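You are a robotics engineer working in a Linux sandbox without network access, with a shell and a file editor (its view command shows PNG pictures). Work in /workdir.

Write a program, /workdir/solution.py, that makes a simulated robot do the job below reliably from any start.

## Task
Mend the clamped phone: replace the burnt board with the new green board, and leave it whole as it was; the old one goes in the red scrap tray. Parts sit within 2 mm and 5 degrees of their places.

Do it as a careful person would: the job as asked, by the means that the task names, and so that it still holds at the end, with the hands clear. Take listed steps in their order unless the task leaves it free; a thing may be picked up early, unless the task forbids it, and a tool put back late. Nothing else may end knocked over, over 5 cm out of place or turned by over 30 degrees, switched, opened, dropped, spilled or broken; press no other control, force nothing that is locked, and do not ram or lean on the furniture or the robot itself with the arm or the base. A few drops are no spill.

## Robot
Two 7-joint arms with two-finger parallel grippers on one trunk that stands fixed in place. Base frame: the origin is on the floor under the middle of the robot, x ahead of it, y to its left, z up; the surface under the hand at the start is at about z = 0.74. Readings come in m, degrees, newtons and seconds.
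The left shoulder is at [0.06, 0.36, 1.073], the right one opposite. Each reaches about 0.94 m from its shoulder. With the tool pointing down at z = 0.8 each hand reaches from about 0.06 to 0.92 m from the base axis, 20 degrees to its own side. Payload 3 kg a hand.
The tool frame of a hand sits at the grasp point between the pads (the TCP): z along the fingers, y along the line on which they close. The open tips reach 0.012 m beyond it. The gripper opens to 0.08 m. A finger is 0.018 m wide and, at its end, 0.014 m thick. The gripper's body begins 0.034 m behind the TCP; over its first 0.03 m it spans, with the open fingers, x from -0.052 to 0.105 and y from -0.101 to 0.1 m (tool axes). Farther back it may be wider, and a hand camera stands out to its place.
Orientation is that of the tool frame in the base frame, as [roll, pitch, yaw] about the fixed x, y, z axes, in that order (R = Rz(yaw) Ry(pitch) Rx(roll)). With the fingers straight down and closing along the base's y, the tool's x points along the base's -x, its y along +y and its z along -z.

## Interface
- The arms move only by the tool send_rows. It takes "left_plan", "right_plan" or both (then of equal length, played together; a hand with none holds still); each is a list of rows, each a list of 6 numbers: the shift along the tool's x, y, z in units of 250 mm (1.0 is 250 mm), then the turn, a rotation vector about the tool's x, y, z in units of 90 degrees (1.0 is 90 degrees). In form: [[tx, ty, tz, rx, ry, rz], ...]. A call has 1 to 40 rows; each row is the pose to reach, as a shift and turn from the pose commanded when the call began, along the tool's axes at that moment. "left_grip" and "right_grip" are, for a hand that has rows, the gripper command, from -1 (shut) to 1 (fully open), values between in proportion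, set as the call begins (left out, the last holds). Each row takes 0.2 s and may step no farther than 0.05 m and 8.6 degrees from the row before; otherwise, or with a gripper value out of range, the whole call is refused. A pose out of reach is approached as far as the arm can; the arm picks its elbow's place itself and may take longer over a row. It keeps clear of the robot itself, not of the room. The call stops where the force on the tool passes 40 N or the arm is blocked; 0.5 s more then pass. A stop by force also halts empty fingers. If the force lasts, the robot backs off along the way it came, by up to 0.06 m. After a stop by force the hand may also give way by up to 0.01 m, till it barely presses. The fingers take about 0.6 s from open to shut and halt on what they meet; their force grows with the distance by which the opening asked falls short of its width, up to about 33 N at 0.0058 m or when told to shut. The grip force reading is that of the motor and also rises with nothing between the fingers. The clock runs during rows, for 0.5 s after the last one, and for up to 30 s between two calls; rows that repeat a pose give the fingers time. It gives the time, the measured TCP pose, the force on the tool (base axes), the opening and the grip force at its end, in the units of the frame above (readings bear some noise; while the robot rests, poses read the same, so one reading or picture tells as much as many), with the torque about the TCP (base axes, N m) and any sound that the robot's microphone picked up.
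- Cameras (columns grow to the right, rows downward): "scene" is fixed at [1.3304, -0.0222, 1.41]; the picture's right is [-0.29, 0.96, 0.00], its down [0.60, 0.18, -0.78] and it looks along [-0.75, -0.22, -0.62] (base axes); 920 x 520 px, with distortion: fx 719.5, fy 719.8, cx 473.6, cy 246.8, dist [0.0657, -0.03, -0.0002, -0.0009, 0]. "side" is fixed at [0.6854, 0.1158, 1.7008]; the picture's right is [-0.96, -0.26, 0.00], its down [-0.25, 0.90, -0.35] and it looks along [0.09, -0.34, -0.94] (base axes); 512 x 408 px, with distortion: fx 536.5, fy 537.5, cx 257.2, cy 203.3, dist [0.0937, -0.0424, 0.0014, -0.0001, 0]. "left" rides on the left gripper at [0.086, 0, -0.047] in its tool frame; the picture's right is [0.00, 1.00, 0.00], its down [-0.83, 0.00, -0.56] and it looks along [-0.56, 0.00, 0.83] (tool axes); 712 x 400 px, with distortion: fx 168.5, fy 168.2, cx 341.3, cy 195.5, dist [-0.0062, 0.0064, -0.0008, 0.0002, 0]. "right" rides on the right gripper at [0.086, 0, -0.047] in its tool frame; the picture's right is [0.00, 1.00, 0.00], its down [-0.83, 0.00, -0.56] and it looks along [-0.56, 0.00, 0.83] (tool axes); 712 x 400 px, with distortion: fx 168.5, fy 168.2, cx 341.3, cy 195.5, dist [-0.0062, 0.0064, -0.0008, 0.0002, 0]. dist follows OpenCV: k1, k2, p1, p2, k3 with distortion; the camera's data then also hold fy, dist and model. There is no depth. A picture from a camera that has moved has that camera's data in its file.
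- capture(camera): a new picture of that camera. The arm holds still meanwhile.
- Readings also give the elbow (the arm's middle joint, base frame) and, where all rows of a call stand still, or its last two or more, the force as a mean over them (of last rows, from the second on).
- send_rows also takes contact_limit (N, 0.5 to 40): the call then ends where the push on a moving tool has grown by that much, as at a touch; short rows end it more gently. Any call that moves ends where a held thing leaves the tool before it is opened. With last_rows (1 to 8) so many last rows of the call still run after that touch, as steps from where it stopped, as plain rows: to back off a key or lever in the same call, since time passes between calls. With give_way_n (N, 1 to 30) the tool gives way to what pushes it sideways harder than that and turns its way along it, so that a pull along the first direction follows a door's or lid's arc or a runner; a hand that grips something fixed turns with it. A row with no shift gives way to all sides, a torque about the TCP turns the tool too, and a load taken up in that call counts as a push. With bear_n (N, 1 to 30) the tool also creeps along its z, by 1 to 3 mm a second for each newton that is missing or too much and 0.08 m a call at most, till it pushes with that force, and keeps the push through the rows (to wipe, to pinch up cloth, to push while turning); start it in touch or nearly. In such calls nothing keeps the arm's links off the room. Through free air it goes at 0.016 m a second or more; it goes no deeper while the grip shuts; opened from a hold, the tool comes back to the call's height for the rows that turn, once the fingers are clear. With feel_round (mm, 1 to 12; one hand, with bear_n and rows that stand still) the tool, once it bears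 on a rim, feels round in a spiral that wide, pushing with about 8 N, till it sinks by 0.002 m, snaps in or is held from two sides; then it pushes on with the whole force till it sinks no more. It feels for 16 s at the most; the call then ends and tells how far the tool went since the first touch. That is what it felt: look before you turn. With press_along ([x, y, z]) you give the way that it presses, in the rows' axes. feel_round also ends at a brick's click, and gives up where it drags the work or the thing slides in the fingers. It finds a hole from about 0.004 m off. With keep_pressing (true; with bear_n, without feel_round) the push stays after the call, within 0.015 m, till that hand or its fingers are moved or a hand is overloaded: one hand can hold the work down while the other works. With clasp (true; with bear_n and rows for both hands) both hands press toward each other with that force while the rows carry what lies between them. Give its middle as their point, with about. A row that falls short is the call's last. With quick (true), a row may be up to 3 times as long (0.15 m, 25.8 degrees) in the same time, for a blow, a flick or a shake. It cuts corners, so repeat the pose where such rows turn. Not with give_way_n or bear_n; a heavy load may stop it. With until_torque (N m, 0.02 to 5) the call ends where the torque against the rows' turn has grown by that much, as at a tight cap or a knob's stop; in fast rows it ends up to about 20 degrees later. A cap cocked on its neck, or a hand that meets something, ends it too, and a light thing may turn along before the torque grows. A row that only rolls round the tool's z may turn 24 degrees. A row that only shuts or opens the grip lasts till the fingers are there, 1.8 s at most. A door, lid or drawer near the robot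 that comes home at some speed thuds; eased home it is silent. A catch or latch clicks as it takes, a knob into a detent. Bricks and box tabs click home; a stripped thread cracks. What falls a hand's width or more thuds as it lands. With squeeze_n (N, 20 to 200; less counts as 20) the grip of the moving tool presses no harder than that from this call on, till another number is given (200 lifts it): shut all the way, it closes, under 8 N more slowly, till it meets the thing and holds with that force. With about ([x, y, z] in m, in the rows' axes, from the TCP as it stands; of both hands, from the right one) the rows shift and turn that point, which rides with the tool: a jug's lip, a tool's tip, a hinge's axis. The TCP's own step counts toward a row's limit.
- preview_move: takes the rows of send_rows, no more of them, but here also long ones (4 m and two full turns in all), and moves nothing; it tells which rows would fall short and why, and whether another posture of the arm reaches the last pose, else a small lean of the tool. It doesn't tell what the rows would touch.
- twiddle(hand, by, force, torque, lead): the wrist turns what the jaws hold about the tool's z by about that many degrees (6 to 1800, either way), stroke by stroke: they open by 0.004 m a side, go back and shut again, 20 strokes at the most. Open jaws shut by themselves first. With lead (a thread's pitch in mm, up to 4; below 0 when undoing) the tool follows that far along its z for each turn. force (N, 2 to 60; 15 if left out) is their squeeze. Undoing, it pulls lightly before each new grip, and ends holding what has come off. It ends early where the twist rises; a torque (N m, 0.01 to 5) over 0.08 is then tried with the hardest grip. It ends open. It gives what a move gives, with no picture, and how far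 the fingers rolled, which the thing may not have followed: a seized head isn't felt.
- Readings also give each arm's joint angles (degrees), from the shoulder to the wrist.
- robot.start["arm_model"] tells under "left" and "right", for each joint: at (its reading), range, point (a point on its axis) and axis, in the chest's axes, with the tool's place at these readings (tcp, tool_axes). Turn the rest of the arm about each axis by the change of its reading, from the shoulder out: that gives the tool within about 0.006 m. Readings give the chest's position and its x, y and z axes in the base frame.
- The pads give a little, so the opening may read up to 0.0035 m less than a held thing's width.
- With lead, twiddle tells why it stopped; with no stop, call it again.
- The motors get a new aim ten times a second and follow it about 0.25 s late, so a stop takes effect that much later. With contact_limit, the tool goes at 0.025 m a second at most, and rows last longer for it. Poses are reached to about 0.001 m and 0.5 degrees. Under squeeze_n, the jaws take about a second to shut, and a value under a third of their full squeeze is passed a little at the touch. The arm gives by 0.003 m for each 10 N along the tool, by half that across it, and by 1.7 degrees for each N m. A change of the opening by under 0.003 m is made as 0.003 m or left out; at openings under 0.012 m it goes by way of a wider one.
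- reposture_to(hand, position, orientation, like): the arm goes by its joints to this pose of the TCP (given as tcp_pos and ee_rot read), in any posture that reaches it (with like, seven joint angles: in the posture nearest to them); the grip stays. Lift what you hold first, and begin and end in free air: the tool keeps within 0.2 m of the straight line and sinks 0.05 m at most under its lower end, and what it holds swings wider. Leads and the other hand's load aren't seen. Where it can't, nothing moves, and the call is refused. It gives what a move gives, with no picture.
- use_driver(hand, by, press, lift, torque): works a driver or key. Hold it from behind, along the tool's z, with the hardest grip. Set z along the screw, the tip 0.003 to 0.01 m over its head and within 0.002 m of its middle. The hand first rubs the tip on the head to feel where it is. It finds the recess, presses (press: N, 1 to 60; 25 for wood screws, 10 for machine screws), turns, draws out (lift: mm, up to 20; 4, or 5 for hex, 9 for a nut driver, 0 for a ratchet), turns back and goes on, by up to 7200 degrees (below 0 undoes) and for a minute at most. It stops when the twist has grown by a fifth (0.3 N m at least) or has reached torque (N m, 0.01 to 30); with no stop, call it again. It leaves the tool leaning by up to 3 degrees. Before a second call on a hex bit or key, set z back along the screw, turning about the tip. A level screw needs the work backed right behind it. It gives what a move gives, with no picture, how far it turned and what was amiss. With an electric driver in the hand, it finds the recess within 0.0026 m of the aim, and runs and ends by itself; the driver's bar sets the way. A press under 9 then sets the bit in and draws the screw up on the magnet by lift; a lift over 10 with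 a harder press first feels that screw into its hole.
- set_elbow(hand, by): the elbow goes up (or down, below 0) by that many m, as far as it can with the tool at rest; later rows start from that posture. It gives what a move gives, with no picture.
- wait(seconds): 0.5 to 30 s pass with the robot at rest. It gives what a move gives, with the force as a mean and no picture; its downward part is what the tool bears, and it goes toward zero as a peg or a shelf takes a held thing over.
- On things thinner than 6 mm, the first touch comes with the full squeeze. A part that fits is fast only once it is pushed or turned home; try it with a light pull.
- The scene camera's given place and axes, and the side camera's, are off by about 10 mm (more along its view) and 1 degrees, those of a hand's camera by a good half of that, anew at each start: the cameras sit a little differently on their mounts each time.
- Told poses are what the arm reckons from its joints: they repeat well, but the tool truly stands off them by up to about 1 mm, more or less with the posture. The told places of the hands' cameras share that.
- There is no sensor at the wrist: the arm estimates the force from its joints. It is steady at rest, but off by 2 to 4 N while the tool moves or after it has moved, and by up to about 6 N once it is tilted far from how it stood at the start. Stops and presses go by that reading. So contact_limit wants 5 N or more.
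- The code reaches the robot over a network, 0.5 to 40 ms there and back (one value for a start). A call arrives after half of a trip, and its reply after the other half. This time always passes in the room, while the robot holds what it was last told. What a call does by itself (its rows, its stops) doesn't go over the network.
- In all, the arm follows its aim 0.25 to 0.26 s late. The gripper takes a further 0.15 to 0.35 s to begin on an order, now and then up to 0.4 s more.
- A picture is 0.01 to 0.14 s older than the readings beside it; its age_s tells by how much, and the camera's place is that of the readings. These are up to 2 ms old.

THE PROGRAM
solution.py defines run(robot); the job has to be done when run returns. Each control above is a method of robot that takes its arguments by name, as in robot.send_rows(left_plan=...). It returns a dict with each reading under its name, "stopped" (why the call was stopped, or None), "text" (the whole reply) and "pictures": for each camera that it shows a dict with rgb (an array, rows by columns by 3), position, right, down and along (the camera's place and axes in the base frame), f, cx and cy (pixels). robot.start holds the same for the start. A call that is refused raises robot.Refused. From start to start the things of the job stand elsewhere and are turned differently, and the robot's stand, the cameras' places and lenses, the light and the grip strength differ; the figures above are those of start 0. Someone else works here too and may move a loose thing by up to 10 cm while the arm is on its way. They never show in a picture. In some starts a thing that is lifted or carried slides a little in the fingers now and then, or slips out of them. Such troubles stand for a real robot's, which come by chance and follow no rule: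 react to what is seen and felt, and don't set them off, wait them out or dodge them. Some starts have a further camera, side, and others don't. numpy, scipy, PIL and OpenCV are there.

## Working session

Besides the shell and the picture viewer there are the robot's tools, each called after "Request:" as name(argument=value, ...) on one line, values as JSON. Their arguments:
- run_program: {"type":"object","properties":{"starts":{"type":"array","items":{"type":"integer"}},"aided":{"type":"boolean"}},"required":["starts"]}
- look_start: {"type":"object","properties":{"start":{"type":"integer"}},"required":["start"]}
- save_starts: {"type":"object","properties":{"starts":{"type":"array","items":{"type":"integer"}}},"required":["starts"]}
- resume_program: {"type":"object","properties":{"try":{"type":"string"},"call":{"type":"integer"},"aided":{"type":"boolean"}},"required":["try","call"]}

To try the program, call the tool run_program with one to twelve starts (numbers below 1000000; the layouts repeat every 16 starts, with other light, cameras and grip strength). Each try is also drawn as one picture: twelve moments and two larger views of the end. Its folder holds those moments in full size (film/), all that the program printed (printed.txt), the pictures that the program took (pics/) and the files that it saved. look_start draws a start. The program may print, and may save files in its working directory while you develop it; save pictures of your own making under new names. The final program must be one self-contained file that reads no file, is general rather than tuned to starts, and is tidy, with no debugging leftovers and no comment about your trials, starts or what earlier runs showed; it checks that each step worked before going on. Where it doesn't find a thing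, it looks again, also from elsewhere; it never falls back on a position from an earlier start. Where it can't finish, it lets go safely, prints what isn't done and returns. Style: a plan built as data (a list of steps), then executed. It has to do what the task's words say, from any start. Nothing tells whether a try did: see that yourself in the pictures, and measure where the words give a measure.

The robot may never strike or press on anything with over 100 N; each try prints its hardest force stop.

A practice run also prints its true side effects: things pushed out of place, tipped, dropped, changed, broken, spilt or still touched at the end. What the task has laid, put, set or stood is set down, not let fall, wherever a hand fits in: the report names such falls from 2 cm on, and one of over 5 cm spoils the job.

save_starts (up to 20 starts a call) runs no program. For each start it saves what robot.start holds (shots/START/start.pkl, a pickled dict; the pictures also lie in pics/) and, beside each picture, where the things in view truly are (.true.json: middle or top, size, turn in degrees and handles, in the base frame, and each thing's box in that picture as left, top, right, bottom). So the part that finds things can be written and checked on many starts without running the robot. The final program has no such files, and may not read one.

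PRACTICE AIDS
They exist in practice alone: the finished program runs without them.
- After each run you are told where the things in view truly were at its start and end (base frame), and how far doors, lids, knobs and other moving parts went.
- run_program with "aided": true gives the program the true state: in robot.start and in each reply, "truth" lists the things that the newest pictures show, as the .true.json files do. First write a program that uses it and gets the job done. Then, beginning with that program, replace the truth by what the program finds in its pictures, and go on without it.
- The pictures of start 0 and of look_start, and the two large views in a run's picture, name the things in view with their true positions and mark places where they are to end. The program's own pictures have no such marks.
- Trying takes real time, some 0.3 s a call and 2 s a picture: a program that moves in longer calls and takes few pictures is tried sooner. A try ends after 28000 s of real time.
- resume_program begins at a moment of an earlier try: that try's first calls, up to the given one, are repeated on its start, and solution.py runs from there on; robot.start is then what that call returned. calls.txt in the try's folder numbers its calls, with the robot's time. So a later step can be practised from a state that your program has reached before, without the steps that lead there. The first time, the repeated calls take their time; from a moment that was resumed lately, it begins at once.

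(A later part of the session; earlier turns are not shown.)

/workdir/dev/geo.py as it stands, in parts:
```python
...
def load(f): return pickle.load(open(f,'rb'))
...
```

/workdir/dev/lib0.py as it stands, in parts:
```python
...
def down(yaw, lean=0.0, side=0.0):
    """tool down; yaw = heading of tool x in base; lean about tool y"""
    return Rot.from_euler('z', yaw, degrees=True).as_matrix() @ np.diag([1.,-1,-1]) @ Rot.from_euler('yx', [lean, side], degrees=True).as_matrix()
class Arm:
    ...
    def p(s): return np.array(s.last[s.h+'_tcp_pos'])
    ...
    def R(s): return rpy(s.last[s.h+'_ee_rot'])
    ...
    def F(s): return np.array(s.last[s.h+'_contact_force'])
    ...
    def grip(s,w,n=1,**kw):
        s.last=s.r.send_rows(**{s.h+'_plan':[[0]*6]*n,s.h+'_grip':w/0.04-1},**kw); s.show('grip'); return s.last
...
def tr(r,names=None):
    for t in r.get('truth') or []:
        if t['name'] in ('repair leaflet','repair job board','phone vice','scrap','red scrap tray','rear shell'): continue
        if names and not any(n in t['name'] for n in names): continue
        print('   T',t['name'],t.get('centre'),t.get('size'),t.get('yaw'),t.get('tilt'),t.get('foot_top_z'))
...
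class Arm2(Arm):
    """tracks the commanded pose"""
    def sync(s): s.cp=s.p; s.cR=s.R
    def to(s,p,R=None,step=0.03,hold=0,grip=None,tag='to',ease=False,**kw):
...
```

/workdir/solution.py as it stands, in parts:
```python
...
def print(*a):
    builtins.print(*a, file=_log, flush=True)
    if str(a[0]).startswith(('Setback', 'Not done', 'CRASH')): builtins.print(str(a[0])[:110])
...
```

```bash
cd /workdir && sed -n 50,72p runs/018_start3/log.txt | cut -c1-190; for d in runs/015_* runs/016_* runs/018_start[01]; do echo -n "$d: "; grep -m1 -B3 -A3 "pop" $d/log.txt | grep "w 0.05" | awk '{printf "%s %s z%s Fz%s %s | ", $7,$8,$12,$(NF-2-($NF~/pop|snap/)), ($NF~/pop|snap/)?$NF:""}'; echo; done
```

```text
    play 4 to [835.7 -203.5 793.3 h90.1 t180.0] e 0.4 0.1 0.0 0.0 0.2 -0.2 F [ 0.4 -0.3  1.1] w 0.0663  
    play 1 to [835.7 -203.5 793.3 h90.1 t180.0] e -0.1 0.3 0.0 -0.1 -0.2 0.1 F [-0.4 -0.1  0.6] w 0.0511  pop
    play 3 to [835.7 -203.5 796.3 h90.1 t179.0] e -0.1 0.3 2.8 -0.1 -0.8 0.1 F [ 5.2  1.2 -5.3] w 0.0511  snap
    play 2 to [835.7 -203.5 796.3 h90.1 t179.0] e 0.1 0.4 2.9 0.0 0.5 0.1 F [ 0.9 -0.1 -6. ] w 0.0511  
    play 2 to [835.7 -203.5 796.3 h90.1 t178.0] e -0.6 0.2 2.9 -0.1 -0.8 0.1 F [ 3.3 -0.5 -7.8] w 0.0511  
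    play 2 to [835.7 -203.5 796.3 h90.1 t178.0] e 0.0 0.2 2.7 0.0 0.5 0.1 F [-0.6  0.5 -7.6] w 0.0511  
    play 2 to [835.7 -203.5 797.3 h90.1 t177.0] e -0.5 -0.1 3.5 -0.2 -0.9 -0.1 F [ 2.9  0.  -9.1] w 0.0511  
    play 3 to [835.7 -203.5 797.3 h90.1 t177.0] e 0.4 -0.2 3.0 -0.1 0.4 -0.0 F [-0.5  2.3 -9.9] w 0.0511  
    play 3 to [835.7 -203.5 798.3 h90.1 t176.0] e -0.9 -0.2 3.3 -0.1 -0.7 -0.0 F [-1.5 -0.5 -9.9] w 0.0511  
    play 3 to [835.7 -203.5 798.3 h90.1 t176.0] e 0.4 -0.3 3.2 -0.1 0.7 0.1 F [-2.1  0.6 -8.8] w 0.0511  
    play 3 to [835.7 -203.5 799.3 h90.1 t175.0] e -0.9 -0.2 3.3 -0.1 -0.6 -0.1 F [-3.4 -0.5 -9.7] w 0.0511  
    play 3 to [835.7 -203.5 799.3 h90.1 t175.0] e 0.4 -0.1 2.5 -0.1 0.5 0.1 F [ -1.7   2.  -10. ] w 0.0511  
    play 3 to [835.7 -203.5 800.3 h90.1 t174.0] e -1.5 0.0 2.9 -0.1 -0.9 -0.1 F [ -3.    0.2 -10. ] w 0.0511  
    play 4 to [835.7 -203.5 800.3 h90.1 t174.0] e 0.7 0.1 2.1 -0.1 0.2 -0.0 F [-0.8  2.1 -9. ] w 0.0511  
    play 4 to [835.7 -203.5 793.3 h90.1 t180.0] e -0.7 0.0 -4.8 -0.3 -0.7 -0.0 F [-7.7  1.4  4.1] w 0.0511  
    play 3 to [835.7 -203.5 798.1 h90.1 t180.0] e -0.7 0.1 0.0 -0.3 -0.7 -0.0 F [-3.4  2.  -3.5] w 0.0511  
    play 1 to [835.7 -203.5 798.1 h90.1 t180.0] e -0.7 0.3 -0.4 -0.3 -0.8 -0.0 F [ 0.3 -0.1  0.3] w 0.0601  
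    play 5 to [835.7 -203.5 814.1 h90.1 t180.0] e 0.2 0.0 0.1 -0.2 -0.3 -0.0 F [ 0.1  1.7 -1.3] w 0.0601  
skip front cover the cover's catch holds
    play 3 to [835.7 -203.5 820.7 h90.1 t179.9] e -0.1 0.0 0.2 -0.1 -0.2 -0.0 F [0.6 0.2 0.1] w 0.0601  
    play 4 to [835.7 -203.5 820.7 h90.1 t179.9] e -0.1 0.1 0.2 -0.1 -0.2 -0.0 F [0.5 0.2 0.1] w 0.0601  
Done: drop
    play 5 to [829.9 -206.5 840.6 h90.1 t180.0] e -0.6 0.1 0.1 0.0 0.2 -0.0 F [-0.3 -0.5  0.2] w 0.0601  
runs/015_start10: h89.9 t179.0] z2.6 Fz-4.9]  | h89.9 t178.0] z2.5 Fz-5.6]  | h89.9 t178.0] z2.3 Fz-4.5]  | h89.9 t177.0] z-1.3 Fz1.5] pop | h89.9 t180.0] z-0.1 Fz0.2]  | h89.9 t180.0] z-0.3 Fz-0.1]  | h89.9 t179.9] z-0.3 Fz]  | 
runs/015_start11: h89.6 t180.0] z0.1 Fz0.2]  | h89.6 t179.0] z3.1 Fz-4.9]  | h89.6 t179.0] z3.1 Fz-5.7]  | h89.6 t178.0] z-0.6 Fz] pop | h89.6 t180.0] z-0.6 Fz-0.9]  | h89.6 t180.0] z-0.2 Fz-1.1]  | h89.6 t179.9] z0.6 Fz-1.1]  | 
runs/015_start13: h89.9 t180.0] z-0.6 Fz1.8]  | h89.9 t179.0] z2.4 Fz-2.8]  | h89.9 t179.0] z2.4 Fz-3.9]  | h89.9 t178.0] z-0.8 Fz] pop | h89.9 t180.0] z-0.6 Fz]  | h89.9 t180.0] z-0.4 Fz]  | h90.0 t180.0] z0.0 Fz1.2]  | 
runs/015_start15: h89.9 t179.0] z2.9 Fz-4.6]  | h89.9 t178.0] z2.8 Fz-4.8]  | h89.9 t178.0] z2.6 Fz-6.4]  | h89.9 t177.0] z-0.2 Fz] pop | h89.9 t180.0] z-0.0 Fz0.9]  | h89.9 t180.0] z0.1 Fz-0.3]  | h89.9 t179.9] z-0.1 Fz0.5]  | 
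runs/015_start2: h90.0 t180.0] z-0.1 Fz1.2]  | h90.0 t179.0] z2.9 Fz-4.7]  | h90.0 t179.0] z2.9 Fz]  | h90.0 t178.0] z0.4 Fz0.7] pop | h90.0 t180.0] z0.6 Fz0.3]  | h90.0 t180.0] z0.3 Fz-1.2]  | h90.0 t179.9] z-0.0 Fz]  | 
runs/015_start5: h90.0 t180.0] z-0.1 Fz1.2]  | h90.0 t179.0] z0.5 Fz0.2] pop | h90.0 t180.0] z-0.1 Fz0.8]  | h90.0 t180.0] z0.1 Fz0.4]  | h90.0 t180.0] z0.5 Fz0.3]  | 
runs/015_start6: h89.5 t180.0] z0.1 Fz0.3]  | h89.5 t179.0] z3.1 Fz-6.1]  | h89.5 t179.0] z-0.3 Fz0.1] pop | h89.5 t180.0] z-0.4 Fz]  | h89.5 t180.0] z-0.3 Fz0.9]  | h89.4 t180.0] z-0.2 Fz-0.1]  | 
runs/015_start7: h89.9 t178.0] z1.9 Fz-3.7]  | h89.9 t177.0] z2.8 Fz-5.3]  | h89.9 t177.0] z2.1 Fz-6.7]  | h89.9 t176.0] z-2.3 Fz3.1] pop | h89.9 t180.0] z-0.3 Fz2.2]  | h89.9 t180.0] z-0.0 Fz0.7]  | h90.0 t179.9] z0.0 Fz1.5]  | 
runs/016_start16: h90.1 t180.0] z0.2 Fz-0.8]  | h90.1 t179.0] z3.2 Fz-7.8]  | h90.1 t179.0] z3.1 Fz]  | h90.1 t178.0] z-1.0 Fz-0.5] pop | h90.1 t180.0] z-0.1 Fz0.5]  | h90.1 t180.0] z0.2 Fz-0.7]  | h90.1 t179.9] z0.0 Fz-0.6]  | 
runs/016_start17: h90.0 t179.0] z3.3 Fz-8.2]  | h90.0 t178.0] z3.1 Fz-9.3]  | h90.0 t178.0] z2.9 Fz]  | h90.0 t177.0] z-3.5 Fz-0.8] pop | h90.0 t180.0] z-3.7 Fz-0.9]  | h90.0 t180.0] z0.2 Fz0.3]  | h90.0 t179.9] z-0.1 Fz-0.4]  | 
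runs/016_start19: h90.0 t180.0] z0.6 Fz]  | h90.0 t179.0] z3.5 Fz]  | h90.0 t179.0] z0.0 Fz] pop | h90.0 t180.0] z0.2 Fz-0.8]  | h90.0 t180.0] z-0.0 Fz-1.7]  | h90.0 t179.9] z0.4 Fz]  | 
runs/016_start20: h89.9 t177.0] z3.0 Fz-8.2]  | h89.9 t177.0] z2.6 Fz-8.9]  | h89.9 t176.0] z3.3 Fz-7.6]  | h89.9 t176.0] z0.3 Fz0.3] pop | h89.9 t180.0] z-0.6 Fz2.3]  | h89.9 t180.0] z-0.3 Fz-0.4]  | h89.9 t180.0] z-0.4 Fz]  | 
runs/016_start21: h90.0 t180.0] z-0.1 Fz1.8]  | h90.0 t179.0] z2.9 Fz-4.6]  | h90.0 t179.0] z2.8 Fz-6.4]  | h90.0 t178.0] z-0.4 Fz1.1] pop | h90.0 t180.0] z-0.2 Fz1.1]  | h90.0 t180.0] z0.4 Fz0.5]  | h90.0 t180.0] z-0.1 Fz-1.5]  | 
runs/016_start22: h90.0 t180.0] z0.2 Fz1.8]  | h90.0 t179.0] z3.3 Fz-4.6]  | h90.0 t179.0] z-0.8 Fz1.3] pop | h90.0 t180.0] z0.3 Fz1.1]  | h90.0 t180.0] z0.1 Fz0.5]  | h90.0 t179.9] z0.1 Fz0.4]  | 
runs/016_start24: h90.0 t180.0] z0.1 Fz-0.4]  | h90.0 t179.0] z3.1 Fz-5.9]  | h90.0 t179.0] z3.0 Fz-6.7]  | h90.0 t178.0] z-0.5 Fz] pop | h90.0 t180.0] z-0.6 Fz-3.5]  | h90.0 t180.0] z-0.2 Fz-2.1]  | h90.0 t179.9] z0.6 Fz-1.1]  | 
runs/016_start27: h89.8 t180.0] z-0.2 Fz0.8]  | h89.8 t179.0] z2.8 Fz-5.1]  | h89.8 t179.0] z2.8 Fz-4.6]  | h89.8 t178.0] z-0.4 Fz1.1] pop | h89.8 t180.0] z-0.2 Fz0.5]  | h89.8 t180.0] z-0.1 Fz-0.1]  | h89.8 t180.0] z0.0 Fz0.8]  | 
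runs/016_start28: h90.0 t180.0] z-0.0 Fz1.8]  | h90.0 t179.0] z-0.6 Fz-2.5] pop | h90.0 t180.0] z-0.4 Fz-1.5]  | h90.0 t180.0] z-0.2 Fz0.6]  | h90.1 t180.0] z0.1 Fz-1.3]  | 
runs/016_start30: h89.9 t180.0] z-0.4 Fz1.1]  | h89.9 t179.0] z-0.1 Fz0.7] pop | h89.9 t180.0] z-0.0 Fz0.8]  | h89.9 t180.0] z-0.1 Fz-0.5]  | h89.8 t179.9] z0.0 Fz-0.1]  | 
runs/018_start0: h89.9 t180.0] z0.3 Fz-0.9]  | h89.9 t179.0] z3.3 Fz-7.6]  | h89.9 t179.0] z3.3 Fz-8.6]  | h89.9 t178.0] z0.4 Fz-0.4] pop | h89.9 t180.0] z0.5 Fz]  | h89.9 t180.0] z0.8 Fz-1.2]  | h89.9 t180.0] z-0.6 Fz-1.7]  | 
runs/018_start1: h89.9 t180.0] z-0.1 Fz0.1]  | h89.9 t179.0] z2.9 Fz-5.9]  | h89.9 t179.0] z2.9 Fz-5.2]  | h89.9 t178.0] z-0.4 Fz-0.3] pop | h89.9 t180.0] z-0.2 Fz0.5]  | h89.9 t180.0] z-0.0 Fz]  | h89.9 t180.0] z0.3 Fz-0.1]  | 
```

```bash
cd /workdir && cat > dev/e11.py <<'E'
def run(robot):
    a=Arm2(robot); D=down(90); a.sync()
    _e=Arm2.err
    def err(s,tag):
        l=s.last; print(f"{tag:10s}",'z',round((s.p[2]-z0)*1000,1),'e',np.round(Rot.from_matrix(s.R@s.cR.T).as_rotvec(degrees=True),1),'F',l['right_contact_force'],'T',l['right_torque'],(l['stopped'] or '')[:30],l.get('heard',''))
    Arm2.err=err
    z0=0.7933; c=np.array([0.8357,-0.2033,z0])
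    a.to(c,D,step=0.004,hold=1); a.grip(0)
    H=lambda: a.last.get('heard') or ''
    def latch():
        a.to(c,D,hold=1,tag='back')
        for k in range(1,10):
            if 'snap' in H(): break
            a.to(c-[0,0,0.002*k],D,hold=1,tag='press')
        a.to(c,D,hold=1,tag='rest')
    if 'pop' in H(): latch()
    for name,fn in (('pitch',lambda k:(c,down(90,lean=k*0.7))),('roll',lambda k:(c,down(90,side=k*0.7))),('yaw',lambda k:(c,down(90+k*0.7)))):
        for k in range(1,7):
            a.to(*fn(k),hold=1,tag=f'{name}{k}')
            if 'pop' in H(): latch(); break
        else: a.to(c,D,hold=1,tag='none')
E
cat dev/lib0.py dev/e11.py > solution.py; sed -n 24,30p runs/018_start3/calls.txt
```

```text
24 43.4 s preview_move
25 45.5 s send_rows
26 45.5 s capture
27 46.7 s send_rows
28 48.0 s send_rows
29 50.0 s send_rows
30 51.1 s send_rows
```

Request:
resume_program(try="018_start3", call=27)

```text
start 3: the program ran to its end; ended at 69 s after 23 calls; force stops 0; side effects: kp cover is still touched; picture: runs/019_start3/film.png
truly, at the start (base frame, m): new green board middle [0.714, -0.203, 0.758], turned -180.0 degrees; small screen middle [0.836, -0.231, 0.787], turned -180.0 degrees; keypad middle [0.836, -0.175, 0.789], turned -180.0 degrees; rear shell middle [0.836, -0.203, 0.781], turned -180.0 degrees; front cover middle [0.836, -0.203, 0.785], turned -180.0 degrees; scrap top [0.631, -0.203, 0.752], turned -180.0 degrees; red scrap tray middle [0.631, -0.203, 0.757], turned -180.0 degrees
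truly, at the end (base frame, m): new green board middle [0.714, -0.203, 0.758], turned -180.0 degrees; small screen middle [0.836, -0.23, 0.787], turned -180.0 degrees; keypad middle [0.836, -0.175, 0.789], turned -179.0 degrees; rear shell middle [0.836, -0.202, 0.781], turned -180.0 degrees; front cover middle [0.836, -0.203, 0.786], turned 180.0 degrees; scrap top [0.631, -0.203, 0.752], turned -180.0 degrees; phone vice middle [0.836, -0.202, 0.762], turned -180.0 degrees; repair job board middle [0.836, -0.213, 0.748], turned -180.0 degrees; red scrap tray middle [0.631, -0.203, 0.757], turned -180.0 degrees; repair leaflet middle [0.828, -0.484, 0.873], turned -180.0 degrees
to         z 0.7 e [-0.3 -0.2 -0.2] F [-0.9, 1.0, 2.3] T [-0.19, -0.06, 0.02]  
grip 49.8 [0.8362, -0.204, 0.7941] [179.9, 0.3, 89.9] F [-0.5, 0.6, 2.0] w 0.0511 27.5  
pitch1     z 0.8 e [-0.9 -0.1 -0.1] F [-1.0, 1.1, 1.6] T [-0.36, -0.07, 0.03]  
pitch2     z 0.8 e [-1.  -0.2 -0.1] F [1.7, -0.8, 1.8] T [-0.48, 0.08, 0.04]  
pitch3     z 0.8 e [-0.7 -0.3 -0.1] F [1.3, -1.3, 1.6] T [-0.51, -0.04, 0.05]  
pitch4     z 0.8 e [-1.1 -0.2 -0.1] F [0.2, -2.1, 1.6] T [-0.54, -0.12, 0.04]  
pitch5     z 0.8 e [-0.8 -0.3 -0. ] F [1.1, -1.5, 1.2] T [-0.62, -0.1, 0.07]  
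pitch6     z 0.8 e [-1.2 -0.2 -0. ] F [0.2, -2.0, 1.2] T [-0.66, -0.19, 0.06]  
none       z 0.9 e [ 0.5 -0.1 -0.1] F [-0.5, -1.7, 1.6] T [0.1, 0.01, 0.02]  
roll1      z 0.8 e [ 0.3 -0.6 -0.1] F [-4.1, -2.1, 2.8] T [0.05, -0.22, 0.07]  
roll2      z 0.9 e [-0.  -1.1 -0.1] F [-3.9, -1.7, 3.2] T [-0.09, -0.55, 0.03]  
roll3      z 0.9 e [-0.3 -1.3 -0.1] F [-7.0, -2.4, 4.2] T [-0.04, -0.61, 0.04]  
roll4      z 0.9 e [-0.3 -1.4  0. ] F [-7.4, -2.8, 3.5] T [-0.15, -0.64, 0.12]  
roll5      z 1.1 e [-0.3 -0.8  0. ] F [-11.6, -4.0, 4.7] T [-0.18, -0.7, 0.0]  
roll6      z 1.1 e [-0.3 -1.3  0. ] F [-5.2, -2.2, 2.7] T [-0.08, -0.76, 0.03]  
none       z 1.5 e [ 0.  -0.   0.1] F [2.3, -0.9, 2.0] T [0.0, 0.12, 0.1]  pop
yaw1       z 1.5 e [-0.5 -0.1 -0.1] F [1.2, 0.1, 2.7] T [-0.12, 0.15, 0.09]  
yaw2       z 1.4 e [-0.5 -0.  -0.3] F [1.8, 0.0, 2.9] T [-0.13, 0.23, 0.1]  
yaw3       z 1.5 e [-0.5  0.1 -0.7] F [1.7, 0.4, 2.6] T [-0.21, 0.24, -0.09]  
yaw4       z 1.6 e [-0.4 -0.  -1.2] F [2.9, 0.4, 3.0] T [-0.33, 0.3, -0.4]  
yaw5       z 1.8 e [-0.6 -0.  -1.6] F [1.3, 1.1, 4.5] T [-0.38, 0.28, -0.71]  
yaw6       z 1.8 e [-0.5  0.1 -1.8] F [2.0, 1.9, 3.8] T [-0.52, 0.27, -0.84]  
none       z 1.1 e [-0.1 -0.   0.1] F [1.6, -0.1, 4.0] T [-0.11, 0.13, 0.09]
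```

```bash
cd /workdir && cat > dev/e11.py <<'E'
def run(robot):
    a=Arm2(robot); D=down(90); a.sync()
    def err(s,tag):
        l=s.last; r=robot.capture(camera='scene'); T={t['name']:(t.get('foot_top_z'),t.get('tilt')) for t in r['truth']}
        print(f"{tag:7s}",'z',round((s.p[2]-z0)*1000,1),'F',l['right_contact_force'],'T',l['right_torque'],l.get('heard',''),T.get('front cover'),T.get('phone vice') or T.get('rear shell'))
    Arm2.err=err
    z0=0.7933; c=np.array([0.8357,-0.2033,z0])
    a.to(c,D,step=0.004,hold=1); a.grip(0)
    for k in range(1,11):
        a.to(c+[0,0,0.002*k],D,hold=1,tag=f'pull{2*k}')
        if 'pop' in (a.last.get('heard') or ''): break
    a.to(c,D,hold=1,step=0.003,tag='back')
E
cat dev/lib0.py dev/e11.py > solution.py
```

```text
(no output)
```

Request:
resume_program(try="018_start3", call=27, aided=true)

```text
start 3: the program ran to its end; ended at 54 s after 11 calls; force stops 0; side effects: kp cover is still touched; picture: runs/020_start3/film.png
truly, at the start (base frame, m): new green board middle [0.714, -0.203, 0.758], turned -180.0 degrees; small screen middle [0.836, -0.231, 0.787], turned -180.0 degrees; keypad middle [0.836, -0.175, 0.789], turned -180.0 degrees; rear shell middle [0.836, -0.203, 0.781], turned -180.0 degrees; front cover middle [0.836, -0.203, 0.785], turned -180.0 degrees; scrap top [0.631, -0.203, 0.752], turned -180.0 degrees; red scrap tray middle [0.631, -0.203, 0.757], turned -180.0 degrees
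truly, at the end (base frame, m): new green board middle [0.714, -0.203, 0.758], turned -180.0 degrees; small screen middle [0.836, -0.231, 0.787], turned 180.0 degrees; keypad middle [0.836, -0.175, 0.789], turned -180.0 degrees; rear shell middle [0.836, -0.203, 0.781], turned -180.0 degrees; front cover middle [0.836, -0.203, 0.786], turned 180.0 degrees; scrap top [0.631, -0.203, 0.752], turned -180.0 degrees; phone vice middle [0.836, -0.203, 0.762], turned -180.0 degrees; repair job board middle [0.836, -0.213, 0.748], turned -180.0 degrees; red scrap tray middle [0.631, -0.203, 0.757], turned -180.0 degrees; repair leaflet middle [0.828, -0.484, 0.873], turned -180.0 degrees
to      z 0.7 F [-0.9, 1.0, 2.3] T [-0.19, -0.06, 0.02]  ([0.778, 0.791], 0) ([0.748, 0.777], 0)
grip 49.8 [0.8362, -0.204, 0.7942] [179.9, 0.3, 89.9] F [-0.7, 0.6, 2.3] w 0.0511 27.5  
pull2   z 0.9 F [0.3, 1.0, -2.3] T [-0.16, -0.08, 0.02]  ([0.778, 0.791], 0) ([0.748, 0.777], 0)
pull4   z 0.9 F [1.0, 1.4, -7.3] T [-0.17, -0.11, 0.03]  ([0.778, 0.791], 0) ([0.748, 0.777], 0)
pull6   z 6.1 F [0.0, 0.0, 0.7] T [-0.04, 0.08, 0.08] pop ([0.784, 0.797], 0) ([0.748, 0.777], 0)
back    z 1.7 F [-0.1, 0.2, 3.3] T [-0.09, 0.0, 0.16]  ([0.779, 0.792], 0) ([0.748, 0.777], 0)
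```

```bash
cd /workdir && ls runs | tr '\n' ' '; echo; cat dev/e7.py; head -40 runs/009_start18/printed.txt | cut -c1-170; echo; head -50 runs/010_start18/printed.txt | cut -c1-170
```

```text
002_start0 003_start0 004_start0 005_start0 006_start0 007_start1 007_start2 007_start3 007_start4 008_start10 008_start11 008_start12 008_start13 008_start14 008_start15 008_start18 008_start5 008_start6 008_start7 008_start8 008_start9 009_start18 010_start18 011_start0 012_start0 013_start0 014_start9 015_start10 015_start11 015_start13 015_start15 015_start2 015_start5 015_start6 015_start7 016_start16 016_start17 016_start19 016_start20 016_start21 016_start22 016_start24 016_start27 016_start28 016_start30 017_start6 018_start0 018_start1 018_start3 019_start3 020_start3 
def run(robot):
    a=Arm2(robot); D=down(90); a.sync()
    a.to([0.70,-0.203,0.92],D)
    a.to([0.836,-0.203,0.825],D,grip=0.066)
    a.to([0.836,-0.203,0.7935],D,step=0.01)
    a.grip(0.0)
    a.to([0.836,-0.203,0.7965],D)
    done=False
    for kind in ('pitch','roll'):
      for ang in (1,2,3,4,0,-2,-3,-4,0):
        R=down(90,ang,0) if kind=='pitch' else down(90,0,ang)
        r=a.to(a.cp,R,hold=2,tag=f'{kind}{ang}'); print(r['right_torque'])
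        if r.get('heard'): done=True; break
      if done: break
    r=a.cap('h0'); print([ (t['name'],t.get('centre'),t.get('tilt')) for t in r['truth'] if 'job' in t['name'] or 'vice' in t['name'] or 'cover' in t['name']])
    if not done:
      for i in range(1,30):
        r=a.to(a.cp+[0,0,0.0005],D,hold=2,tag='pull'); print(r['right_torque'])
        if r.get('heard'): break
    a.to([0.836,-0.203,0.7935],D,step=0.003)
```

```bash
cd /workdir && sed -n 1,71p dev/e6.py; for d in runs/007_* runs/008_*; do echo "$d: $(grep -h -i -m3 'pop\|peel\|pull' $d/log.txt $d/printed.txt 2>/dev/null | cut -c1-130 | tr '\n' '|')"; done
```

```text
def run(robot):
    a=Arm2(robot); a.sync(); T={}; cnt=[0]
    a.err=lambda tag: None; a.show=lambda tag='': None
    def look(tag):
        cnt[0]+=1
        r=a.cap(f'g{cnt[0]:02d}_{tag}')
        for t in r['truth']:
            if 'centre' in t: T[t['name']]=t
        return r
    def to(p,R=None,**kw):
        r=a.to(p,R,**kw)
        if r['stopped'] and 'contact_limit' not in kw: print('   STOP',r['time'],r['stopped'],a.p,a.w)
        if r.get('heard'): print('   heard',r['time'],r['heard'])
        if not r['stopped'] and np.linalg.norm(a.p-a.cp)<0.002 and not kw.get('hold'): a.cp=a.cp+0.3*(a.p-a.cp)
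        return r
    def rel(n):
        t=T[n]; return np.round((np.array(t['centre'])-a.p)*1000,0), t['yaw'], t['tilt'], a.w
    def Rof(n):
        y=(T[n]['yaw']-90+180)%360-180
        return down(y)
    def pick(n,dz,w):
        for k in range(4):
            c=np.array(T[n]['centre']); R=Rof(n)
            to([c[0],c[1],max(0.825,0)],R,grip=w+0.014); look('over')
            if np.linalg.norm(np.array(T[n]['centre'])-c)>0.002: print('   MOVED',n,c,T[n]); continue
            z=T[n]['foot_top_z'][0]+dz
            to([c[0],c[1],z+0.012],R); look('near')
            if np.linalg.norm(np.array(T[n]['centre'])-c)>0.002: print('   MOVED2',n,c,T[n]); continue
            to([c[0],c[1],z],R,step=0.004,contact_limit=8)
            a.grip(0); g=a.w
            to(a.cp+[0,0,0.012],step=0.003); to([c[0],c[1],0.825]); look('held')
            print('pick',n,a.last['time'],g,rel(n))
            if a.w>w-0.004: return True
    def put(n,c,zfoot,w,phone=False):
        to([c[0],c[1],0.825],down(90)); look('carried'); print('  carried',a.last['time'],rel(n))
        if a.w<w-0.004: print('   LOST',T[n]); return False
        off=np.array(T[n]['centre'])-a.p; dz=a.p[2]-T[n]['foot_top_z'][0]
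        off=np.where(abs(off)<0.0012,0,off)
        p=np.array([c[0]-off[0],c[1]-off[1],zfoot+dz])
        to(p+[0,0,0.012]); look('pre'); print('  pre',a.last['time'],rel(n))
        if a.w<w-0.004: print('   LOST',T[n]); return False
        if phone:
            to(p+[0,0,-0.002],step=0.002,hold=2); print('  down',np.round((a.p-p)*1000,1),a.F)
            if a.p[2]-p[2]>0.0012 and n!='front cover':
                rows=[[float(0.0015*k/16*math.cos(k*math.pi/4)/0.25),float(0.0015*k/16*math.sin(k*math.pi/4)/0.25),0,0,0,0] for k in range(1,17)]+[[0]*6]*2
                a.last=robot.send_rows(right_plan=rows); print('  wiggled',np.round((a.p-p)*1000,1),a.F)
            if n=='front cover':
                for k in range(10):
                    r=to(a.cp+[0,0,-0.002],hold=2); print('  press',np.round((a.p-p)*1000,1),a.F)
                    if r.get('heard') or a.F[2]>28: break
            to([a.p[0],a.p[1],a.p[2]],hold=1)
        else: to(p+[0,0,-0.002],contact_limit=6)
        a.grip(w+0.012); to([p[0],p[1],0.825]); look('left'); print('  left',T[n]['centre'],T[n]['yaw'],T[n]['tilt'])
        return True
    def move(n,dz,w,c,zf,phone=False):
        for k in range(3):
            if pick(n,dz,w) and put(n,c() if callable(c) else c,zf,w,phone): return
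    to([0.70,-0.203,0.92],down(90)); look('far')
    to([0.836,-0.25,0.84],down(90)); look('phone')
    to([0.836,-0.25,0.815],down(90)); look('phone')
    to([0.836,-0.203,0.825],down(90))
    move('front cover',0.0145,0.052,[0.53,-0.203],0.740)
    move('keypad',0.012,0.046,[0.72,-0.105],0.748)
    move('small screen',0.012,0.046,[0.72,-0.31],0.748)
    move('burnt board',0.012,0.044,lambda: T['red scrap tray']['centre'],0.764)
    move('new green board',0.0115,0.044,[0.836,-0.203],0.782,True)
    move('small screen',0.0122,0.046,[0.836,-0.231],0.785,True)
    move('keypad',0.0122,0.046,[0.836,-0.1755],0.785,True)
    move('front cover',0.0145,0.052,[0.836,-0.203],0.778,True)
    to([0.836,-0.25,0.825],down(90)); look('end')
    to([0.70,-0.203,0.92],down(90))
runs/007_start1:    heard 13.9 pop|
runs/007_start2:    heard 14.9 pop|
runs/007_start3:    heard 13.2 pop|
runs/007_start4:    heard 12.9 pop|
runs/008_start10:    heard 13.2 pop|
runs/008_start11:    heard 13.0 pop|
runs/008_start12:    heard 13.4 pop|
runs/008_start13:    heard 13.6 pop|
runs/008_start14:    heard 13.5 pop|
runs/008_start15:    heard 13.5 pop|
runs/008_start18:    heard 29.0 pop|
runs/008_start5:    heard 13.4 pop|
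runs/008_start6:    heard 13.6 pop|
runs/008_start7:    heard 13.5 pop|
runs/008_start8:    heard 13.1 pop|
runs/008_start9:    heard 13.7 pop|
```

```bash
cd /workdir && cat runs/008_start18/printed.txt runs/008_start18/log.txt 2>/dev/null | head -30 | cut -c1-200; echo; tail -n 22 runs/009_start18/solution.py; cat runs/009_start18/log.txt 2>/dev/null| head -70 | cut -c1-200; ls runs/009_start18 runs/010_start18; wc runs/009_start18/printed.txt
```

```text
   heard 13.2 snap
pick front cover 14.6 0.0512 (array([-0.,  0., -7.]), -180.0, 0, 0.0512)
  carried 18.1 (array([ 0.,  1., -7.]), -180.0, 1, 0.0512)
   STOP 19.4 stopped in row 2 (right hand): the force on the tool passed its limit at 47 N (the readings are from after the stop); the commanded pose is now the measured one [ 0.5307 -0.2028  0.7853] 
  pre 19.4 (array([ 0.,  1., -4.]), 180.0, 4, 0.0515)
  left [0.531, -0.203, 0.781] 180.0 4
   heard 29.0 pop
pick keypad 29.7 0.0512 (array([ -0.,   0., -39.]), -180.0, 4, 0.0512)
  carried 32.3 (array([-189.,  -70.,  -38.]), -180.0, 4, 0.0512)
  pre 33.2 (array([-198.,  -74.,  -37.]), -180.0, 4, 0.0512)
  left [0.531, -0.175, 0.785] -180.0 4
pick small screen 45.3 0.0 (array([181.,  67., -37.]), 180.0, 4, 0.0)
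pick small screen 52.3 0.0 (array([181.,  68., -37.]), 180.0, 4, 0.0)
pick small screen 59.3 0.0 (array([180.,  67., -37.]), 180.0, 4, 0.0)
pick small screen 66.3 0.0 (array([181.,  67., -36.]), 180.0, 4, 0.0)
pick small screen 73.5 0.0 (array([180.,  67., -37.]), 180.0, 4, 0.0)
pick small screen 80.6 0.0 (array([180.,  67., -37.]), 180.0, 4, 0.0)
pick small screen 88.0 0.0 (array([181.,  67., -37.]), 180.0, 4, 0.0)
pick small screen 95.2 0.0 (array([180.,  67., -37.]), 180.0, 4, 0.0)
pick small screen 102.7 0.0 (array([180.,  67., -37.]), 180.0, 4, 0.0)
pick small screen 110.2 0.0 (array([181.,  67., -37.]), 180.0, 4, 0.0)
pick small screen 117.9 0.0 (array([180.,  67., -37.]), 180.0, 4, 0.0)
pick small screen 125.5 0.0 (array([181.,  67., -37.]), 180.0, 4, 0.0)
pick burnt board 133.2 0.0 (array([180.,  67., -40.]), 180.0, 4, 0.0)
pick burnt board 142.4 0.0 (array([180.,  68., -40.]), 180.0, 4, 0.0)
pick burnt board 149.6 0.0 (array([180.,  67., -40.]), 180.0, 4, 0.0)
pick burnt board 156.5 0.0 (array([181.,  67., -39.]), 180.0, 4, 0.0)
pick burnt board 163.7 0.0 (array([180.,  67., -40.]), 180.0, 4, 0.0)
pick burnt board 171.0 0.0 (array([180.,  67., -40.]), 180.0, 4, 0.0)
pick burnt board 178.6 0.0 (array([180.,  67., -40.]), 180.0, 4, 0.0)

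            n=2*n+1; u=(np.arange(n)+1)/n; u=u*u*(3-2*u)
        rows=[list(map(float,np.r_[d/0.25,rv/90]*k)) for k in u]; rows+= [rows[-1]]*hold
        a={s.h+'_plan':rows}
        if grip is not None: a[s.h+'_grip']=grip/0.04-1
        s.last=s.r.send_rows(**a,**kw); s.cp=np.array(p,float); s.cR=R
        s.err(tag)
        if s.last['stopped']: s.sync()
        return s.last
    def err(s,tag):
        l=s.last
        print(tag,l['time'],np.round(s.cp,4),'e',np.round((s.p-s.cp)*1000,1),np.round(Rot.from_matrix(s.R@s.cR.T).as_rotvec(degrees=True),1),'F',l[s.h+'_contact_force'],'w',s.w,(l['stopped'] or '')[:40],l.get('heard',''))
def run(robot):
    a=Arm2(robot); D=down(90); a.sync()
    a.to([0.70,-0.203,0.92],D)
    a.to([0.836,-0.203,0.825],D,grip=0.066)
    a.to([0.836,-0.203,0.7935],D,step=0.01)
    a.grip(0.0)
    for i in range(1,12):
        r=a.to(a.cp+[0,0,0.0015],D,hold=2,tag='pull'); print(r['right_torque'])
        if r.get('heard'): break
    r=a.cap('h0'); print([ (t['name'],t.get('centre'),t.get('tilt')) for t in r['truth'] if 'job' in t['name'] or 'vice' in t['name']])
    a.to([0.836,-0.203,0.7935],D,step=0.003)
to 3.3 [ 0.7   -0.203  0.92 ] e [-0.5  0.1 -0.6] [ 0.1  0.1 -0.1] F [-0.4, -1.4, -0.4] w 0.08  
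to 5.1 [ 0.836 -0.203  0.825] e [-1.1 -0.2 -0.9] [ 0.1  0.2 -0.1] F [-0.5, -0.5, 0.1] w 0.0659  
to 6.5 [ 0.836  -0.203   0.7935] e [-1.   0.  -1.3] [ 0.1  0.1 -0.1] F [-1.2, -0.6, 1.0] w 0.0659  
grip 8.1 [0.8356, -0.2032, 0.793] [-179.8, -0.1, 89.9] F [-1.1, -0.6, -0.6] w 0.0512 38.9  
pull 9.2 [ 0.836 -0.203  0.795] e [-0.4 -0.2 -1.9] [ 0.1  0.2 -0.1] F [-0.8, -0.6, -3.0] w 0.0512  
[0.04, -0.08, 0.14]
pull 10.3 [ 0.836  -0.203   0.7965] e [-0.4 -0.2 -3.4] [ 0.1  0.2 -0.1] F [0.0, -0.2, -8.0] w 0.0512  
[0.03, -0.11, 0.14]
pull 11.4 [ 0.836 -0.203  0.798] e [-0.4 -0.2 -4.8] [ 0.1  0.1 -0.1] F [-1.1, -0.3, -11.1] w 0.0512  
[0.05, -0.15, 0.14]
pull 12.6 [ 0.836  -0.203   0.7995] e [-0.1  0.   0.2] [ 0.1  0.1 -0.1] F [-2.0, -1.5, -1.0] w 0.0512  pop
[0.17, -0.29, 0.13]
[('phone vice', [0.836, -0.203, 0.762], 0), ('repair job board', [0.836, -0.213, 0.748], 0)]
to 13.5 [ 0.836  -0.203   0.7935] e [-0.1 -0.1  1. ] [ 0.1  0.1 -0.1] F [-1.0, 0.1, 2.2] w 0.0512  
runs/009_start18:
calls.txt
film
film.png
h0.pkl
h0.png
log.txt
pics
printed.txt
solution.py

runs/010_start18:
calls.txt
film
film.png
h0.pkl
h0.png
log.txt
pics
printed.txt
solution.py
0 0 0 runs/009_start18/printed.txt
```

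```bash
cd /workdir && python - <<'E'
import pickle,glob
for f in sorted(glob.glob('runs/008_start18/g*.pkl'))[3:10]:
    d=pickle.load(open(f,'rb')); print(f,[l for l in d['text'].split('\n') if l.startswith(('time','right_contact','right_finger','right_tcp'))],[(t['name'],t.get('centre')) for t in d['truth'] if 'vice' in t['name'] or 'cover' in t['name']])
E
cat runs/010_start18/log.txt | cut -c1-200; sed -n 1,14p runs/008_start18/calls.txt
```

```text
runs/008_start18/g04_over.pkl [] [('front cover', [0.836, -0.203, 0.785]), ('phone vice', [0.836, -0.203, 0.762])]
runs/008_start18/g05_near.pkl [] [('front cover', [0.836, -0.203, 0.785]), ('phone vice', [0.836, -0.203, 0.762])]
runs/008_start18/g06_held.pkl [] [('front cover', [0.837, -0.202, 0.82]), ('phone vice', [0.837, -0.202, 0.797])]
runs/008_start18/g07_carried.pkl [] [('front cover', [0.53, -0.202, 0.818]), ('phone vice', [0.531, -0.202, 0.796])]
runs/008_start18/g08_pre.pkl [] [('front cover', [0.531, -0.202, 0.781]), ('phone vice', [0.533, -0.202, 0.758])]
runs/008_start18/g09_left.pkl [] [('front cover', [0.531, -0.203, 0.781]), ('phone vice', [0.533, -0.203, 0.758])]
runs/008_start18/g100_held.pkl [] [('front cover', [0.937, -0.077, 0.761]), ('phone vice', [0.761, -0.125, 0.76])]
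to 3.2 [ 0.7   -0.203  0.92 ] e [-0.8  0.3 -0.4] [0.1 0.  0. ] F [-1.4, -0.6, -0.6] w 0.08  
to 4.9 [ 0.836 -0.203  0.825] e [-1.   0.7  0.4] [0.1 0.1 0. ] F [-2.7, 0.2, -0.2] w 0.0659  
to 6.2 [ 0.836  -0.203   0.7935] e [-0.4  0.3 -0.4] [0.1 0.  0. ] F [-1.8, -0.6, 0.8] w 0.0659  
grip 7.8 [0.8358, -0.2027, 0.7929] [-179.9, -0.1, 90.0] F [-3.0, -0.4, 0.6] w 0.0512 39.1  
to 8.6 [ 0.836  -0.203   0.7965] e [-0.3  0.3 -3.5] [0.1 0.1 0. ] F [0.0, 0.1, -4.3] w 0.0512  
pitch1 9.7 [ 0.836  -0.203   0.7965] e [-0.3  0.2 -3.6] [-0.6  0.1  0. ] F [-0.7, 0.5, -6.1] w 0.0512  
[-0.17, -0.34, 0.18]
pitch2 10.8 [ 0.836  -0.203   0.7965] e [-0.1  0.1 -0.5] [-0.1 -0.2 -0. ] F [-0.9, -0.6, -0.5] w 0.0512  pop
[-0.05, -0.11, 0.09]
[('front cover', [0.836, -0.203, 0.788], 2), ('phone vice', [0.836, -0.203, 0.762], 0), ('repair job board', [0.836, -0.213, 0.748], 0)]
to 11.9 [ 0.836  -0.203   0.7935] e [-0.5  0.1  0.6] [0.  0.1 0. ] F [-1.8, -1.2, -0.3] w 0.0512  
1 3.3 s send_rows
2 3.3 s capture
3 5.0 s send_rows
4 5.0 s capture
5 5.8 s send_rows
6 5.8 s capture
7 6.7 s send_rows
8 7.8 s send_rows
9 7.8 s capture
10 8.6 s send_rows
11 8.6 s capture
12 9.9 s send_rows
13 11.6 s send_rows
14 13.2 s send_rows
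```

```bash
cd /workdir && cat > dev/e11.py <<'E'
def run(robot):
    a=Arm2(robot); D=down(90); a.sync(); a.err=lambda tag: None; a.show=lambda tag='': None
    H=lambda: a.last.get('heard') or ''
    a.to([0.70,-0.203,0.92],D); a.to([0.836,-0.203,0.825],D,grip=0.066,hold=2)
    c=np.array([0.836,-0.203,0.7930])
    a.to(c,D,step=0.008,hold=2); a.grip(0); print('grip',a.last['right_finger_force'],H())
    for rep in range(3):
        a.to(c,D,hold=2); f0=a.F[2]; z0=a.p[2]; tr=[]
        for k in range(1,15):
            a.to(c+[0,0,0.001*k],D,hold=1); tr.append(f'{f0-a.F[2]:.0f}/{(a.p[2]-z0)*1000:.1f}{H()}')
            if 'pop' in H(): break
        print(' pull',' '.join(tr[-5:]))
        if 'pop' not in H():
            r=robot.capture(camera='side' if 'side' in robot.start['pictures'] else 'scene'); print([(t['name'],t.get('foot_top_z')) for t in r['truth'] if t['name'] in('rear shell','front cover')])
        a.to(c,D,hold=1,step=0.002); tr=[]
        for k in range(1,16):
            if 'snap' in H(): break
            a.to(c-[0,0,0.0015*k],D,hold=1); tr.append(f'{a.F[2]-f0:.0f}{H()}')
        print(' press',' '.join(tr[-3:]))
        a.to(a.p,D,hold=1); a.grip(0.06); a.to(c,D,hold=2); a.grip(0); 
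        if H(): print(' regrip',H())
    a.grip(0.066); a.to(c+[0,0,0.04],D)
E
cat dev/lib0.py dev/e11.py > solution.py
```

```text
(no output)
```

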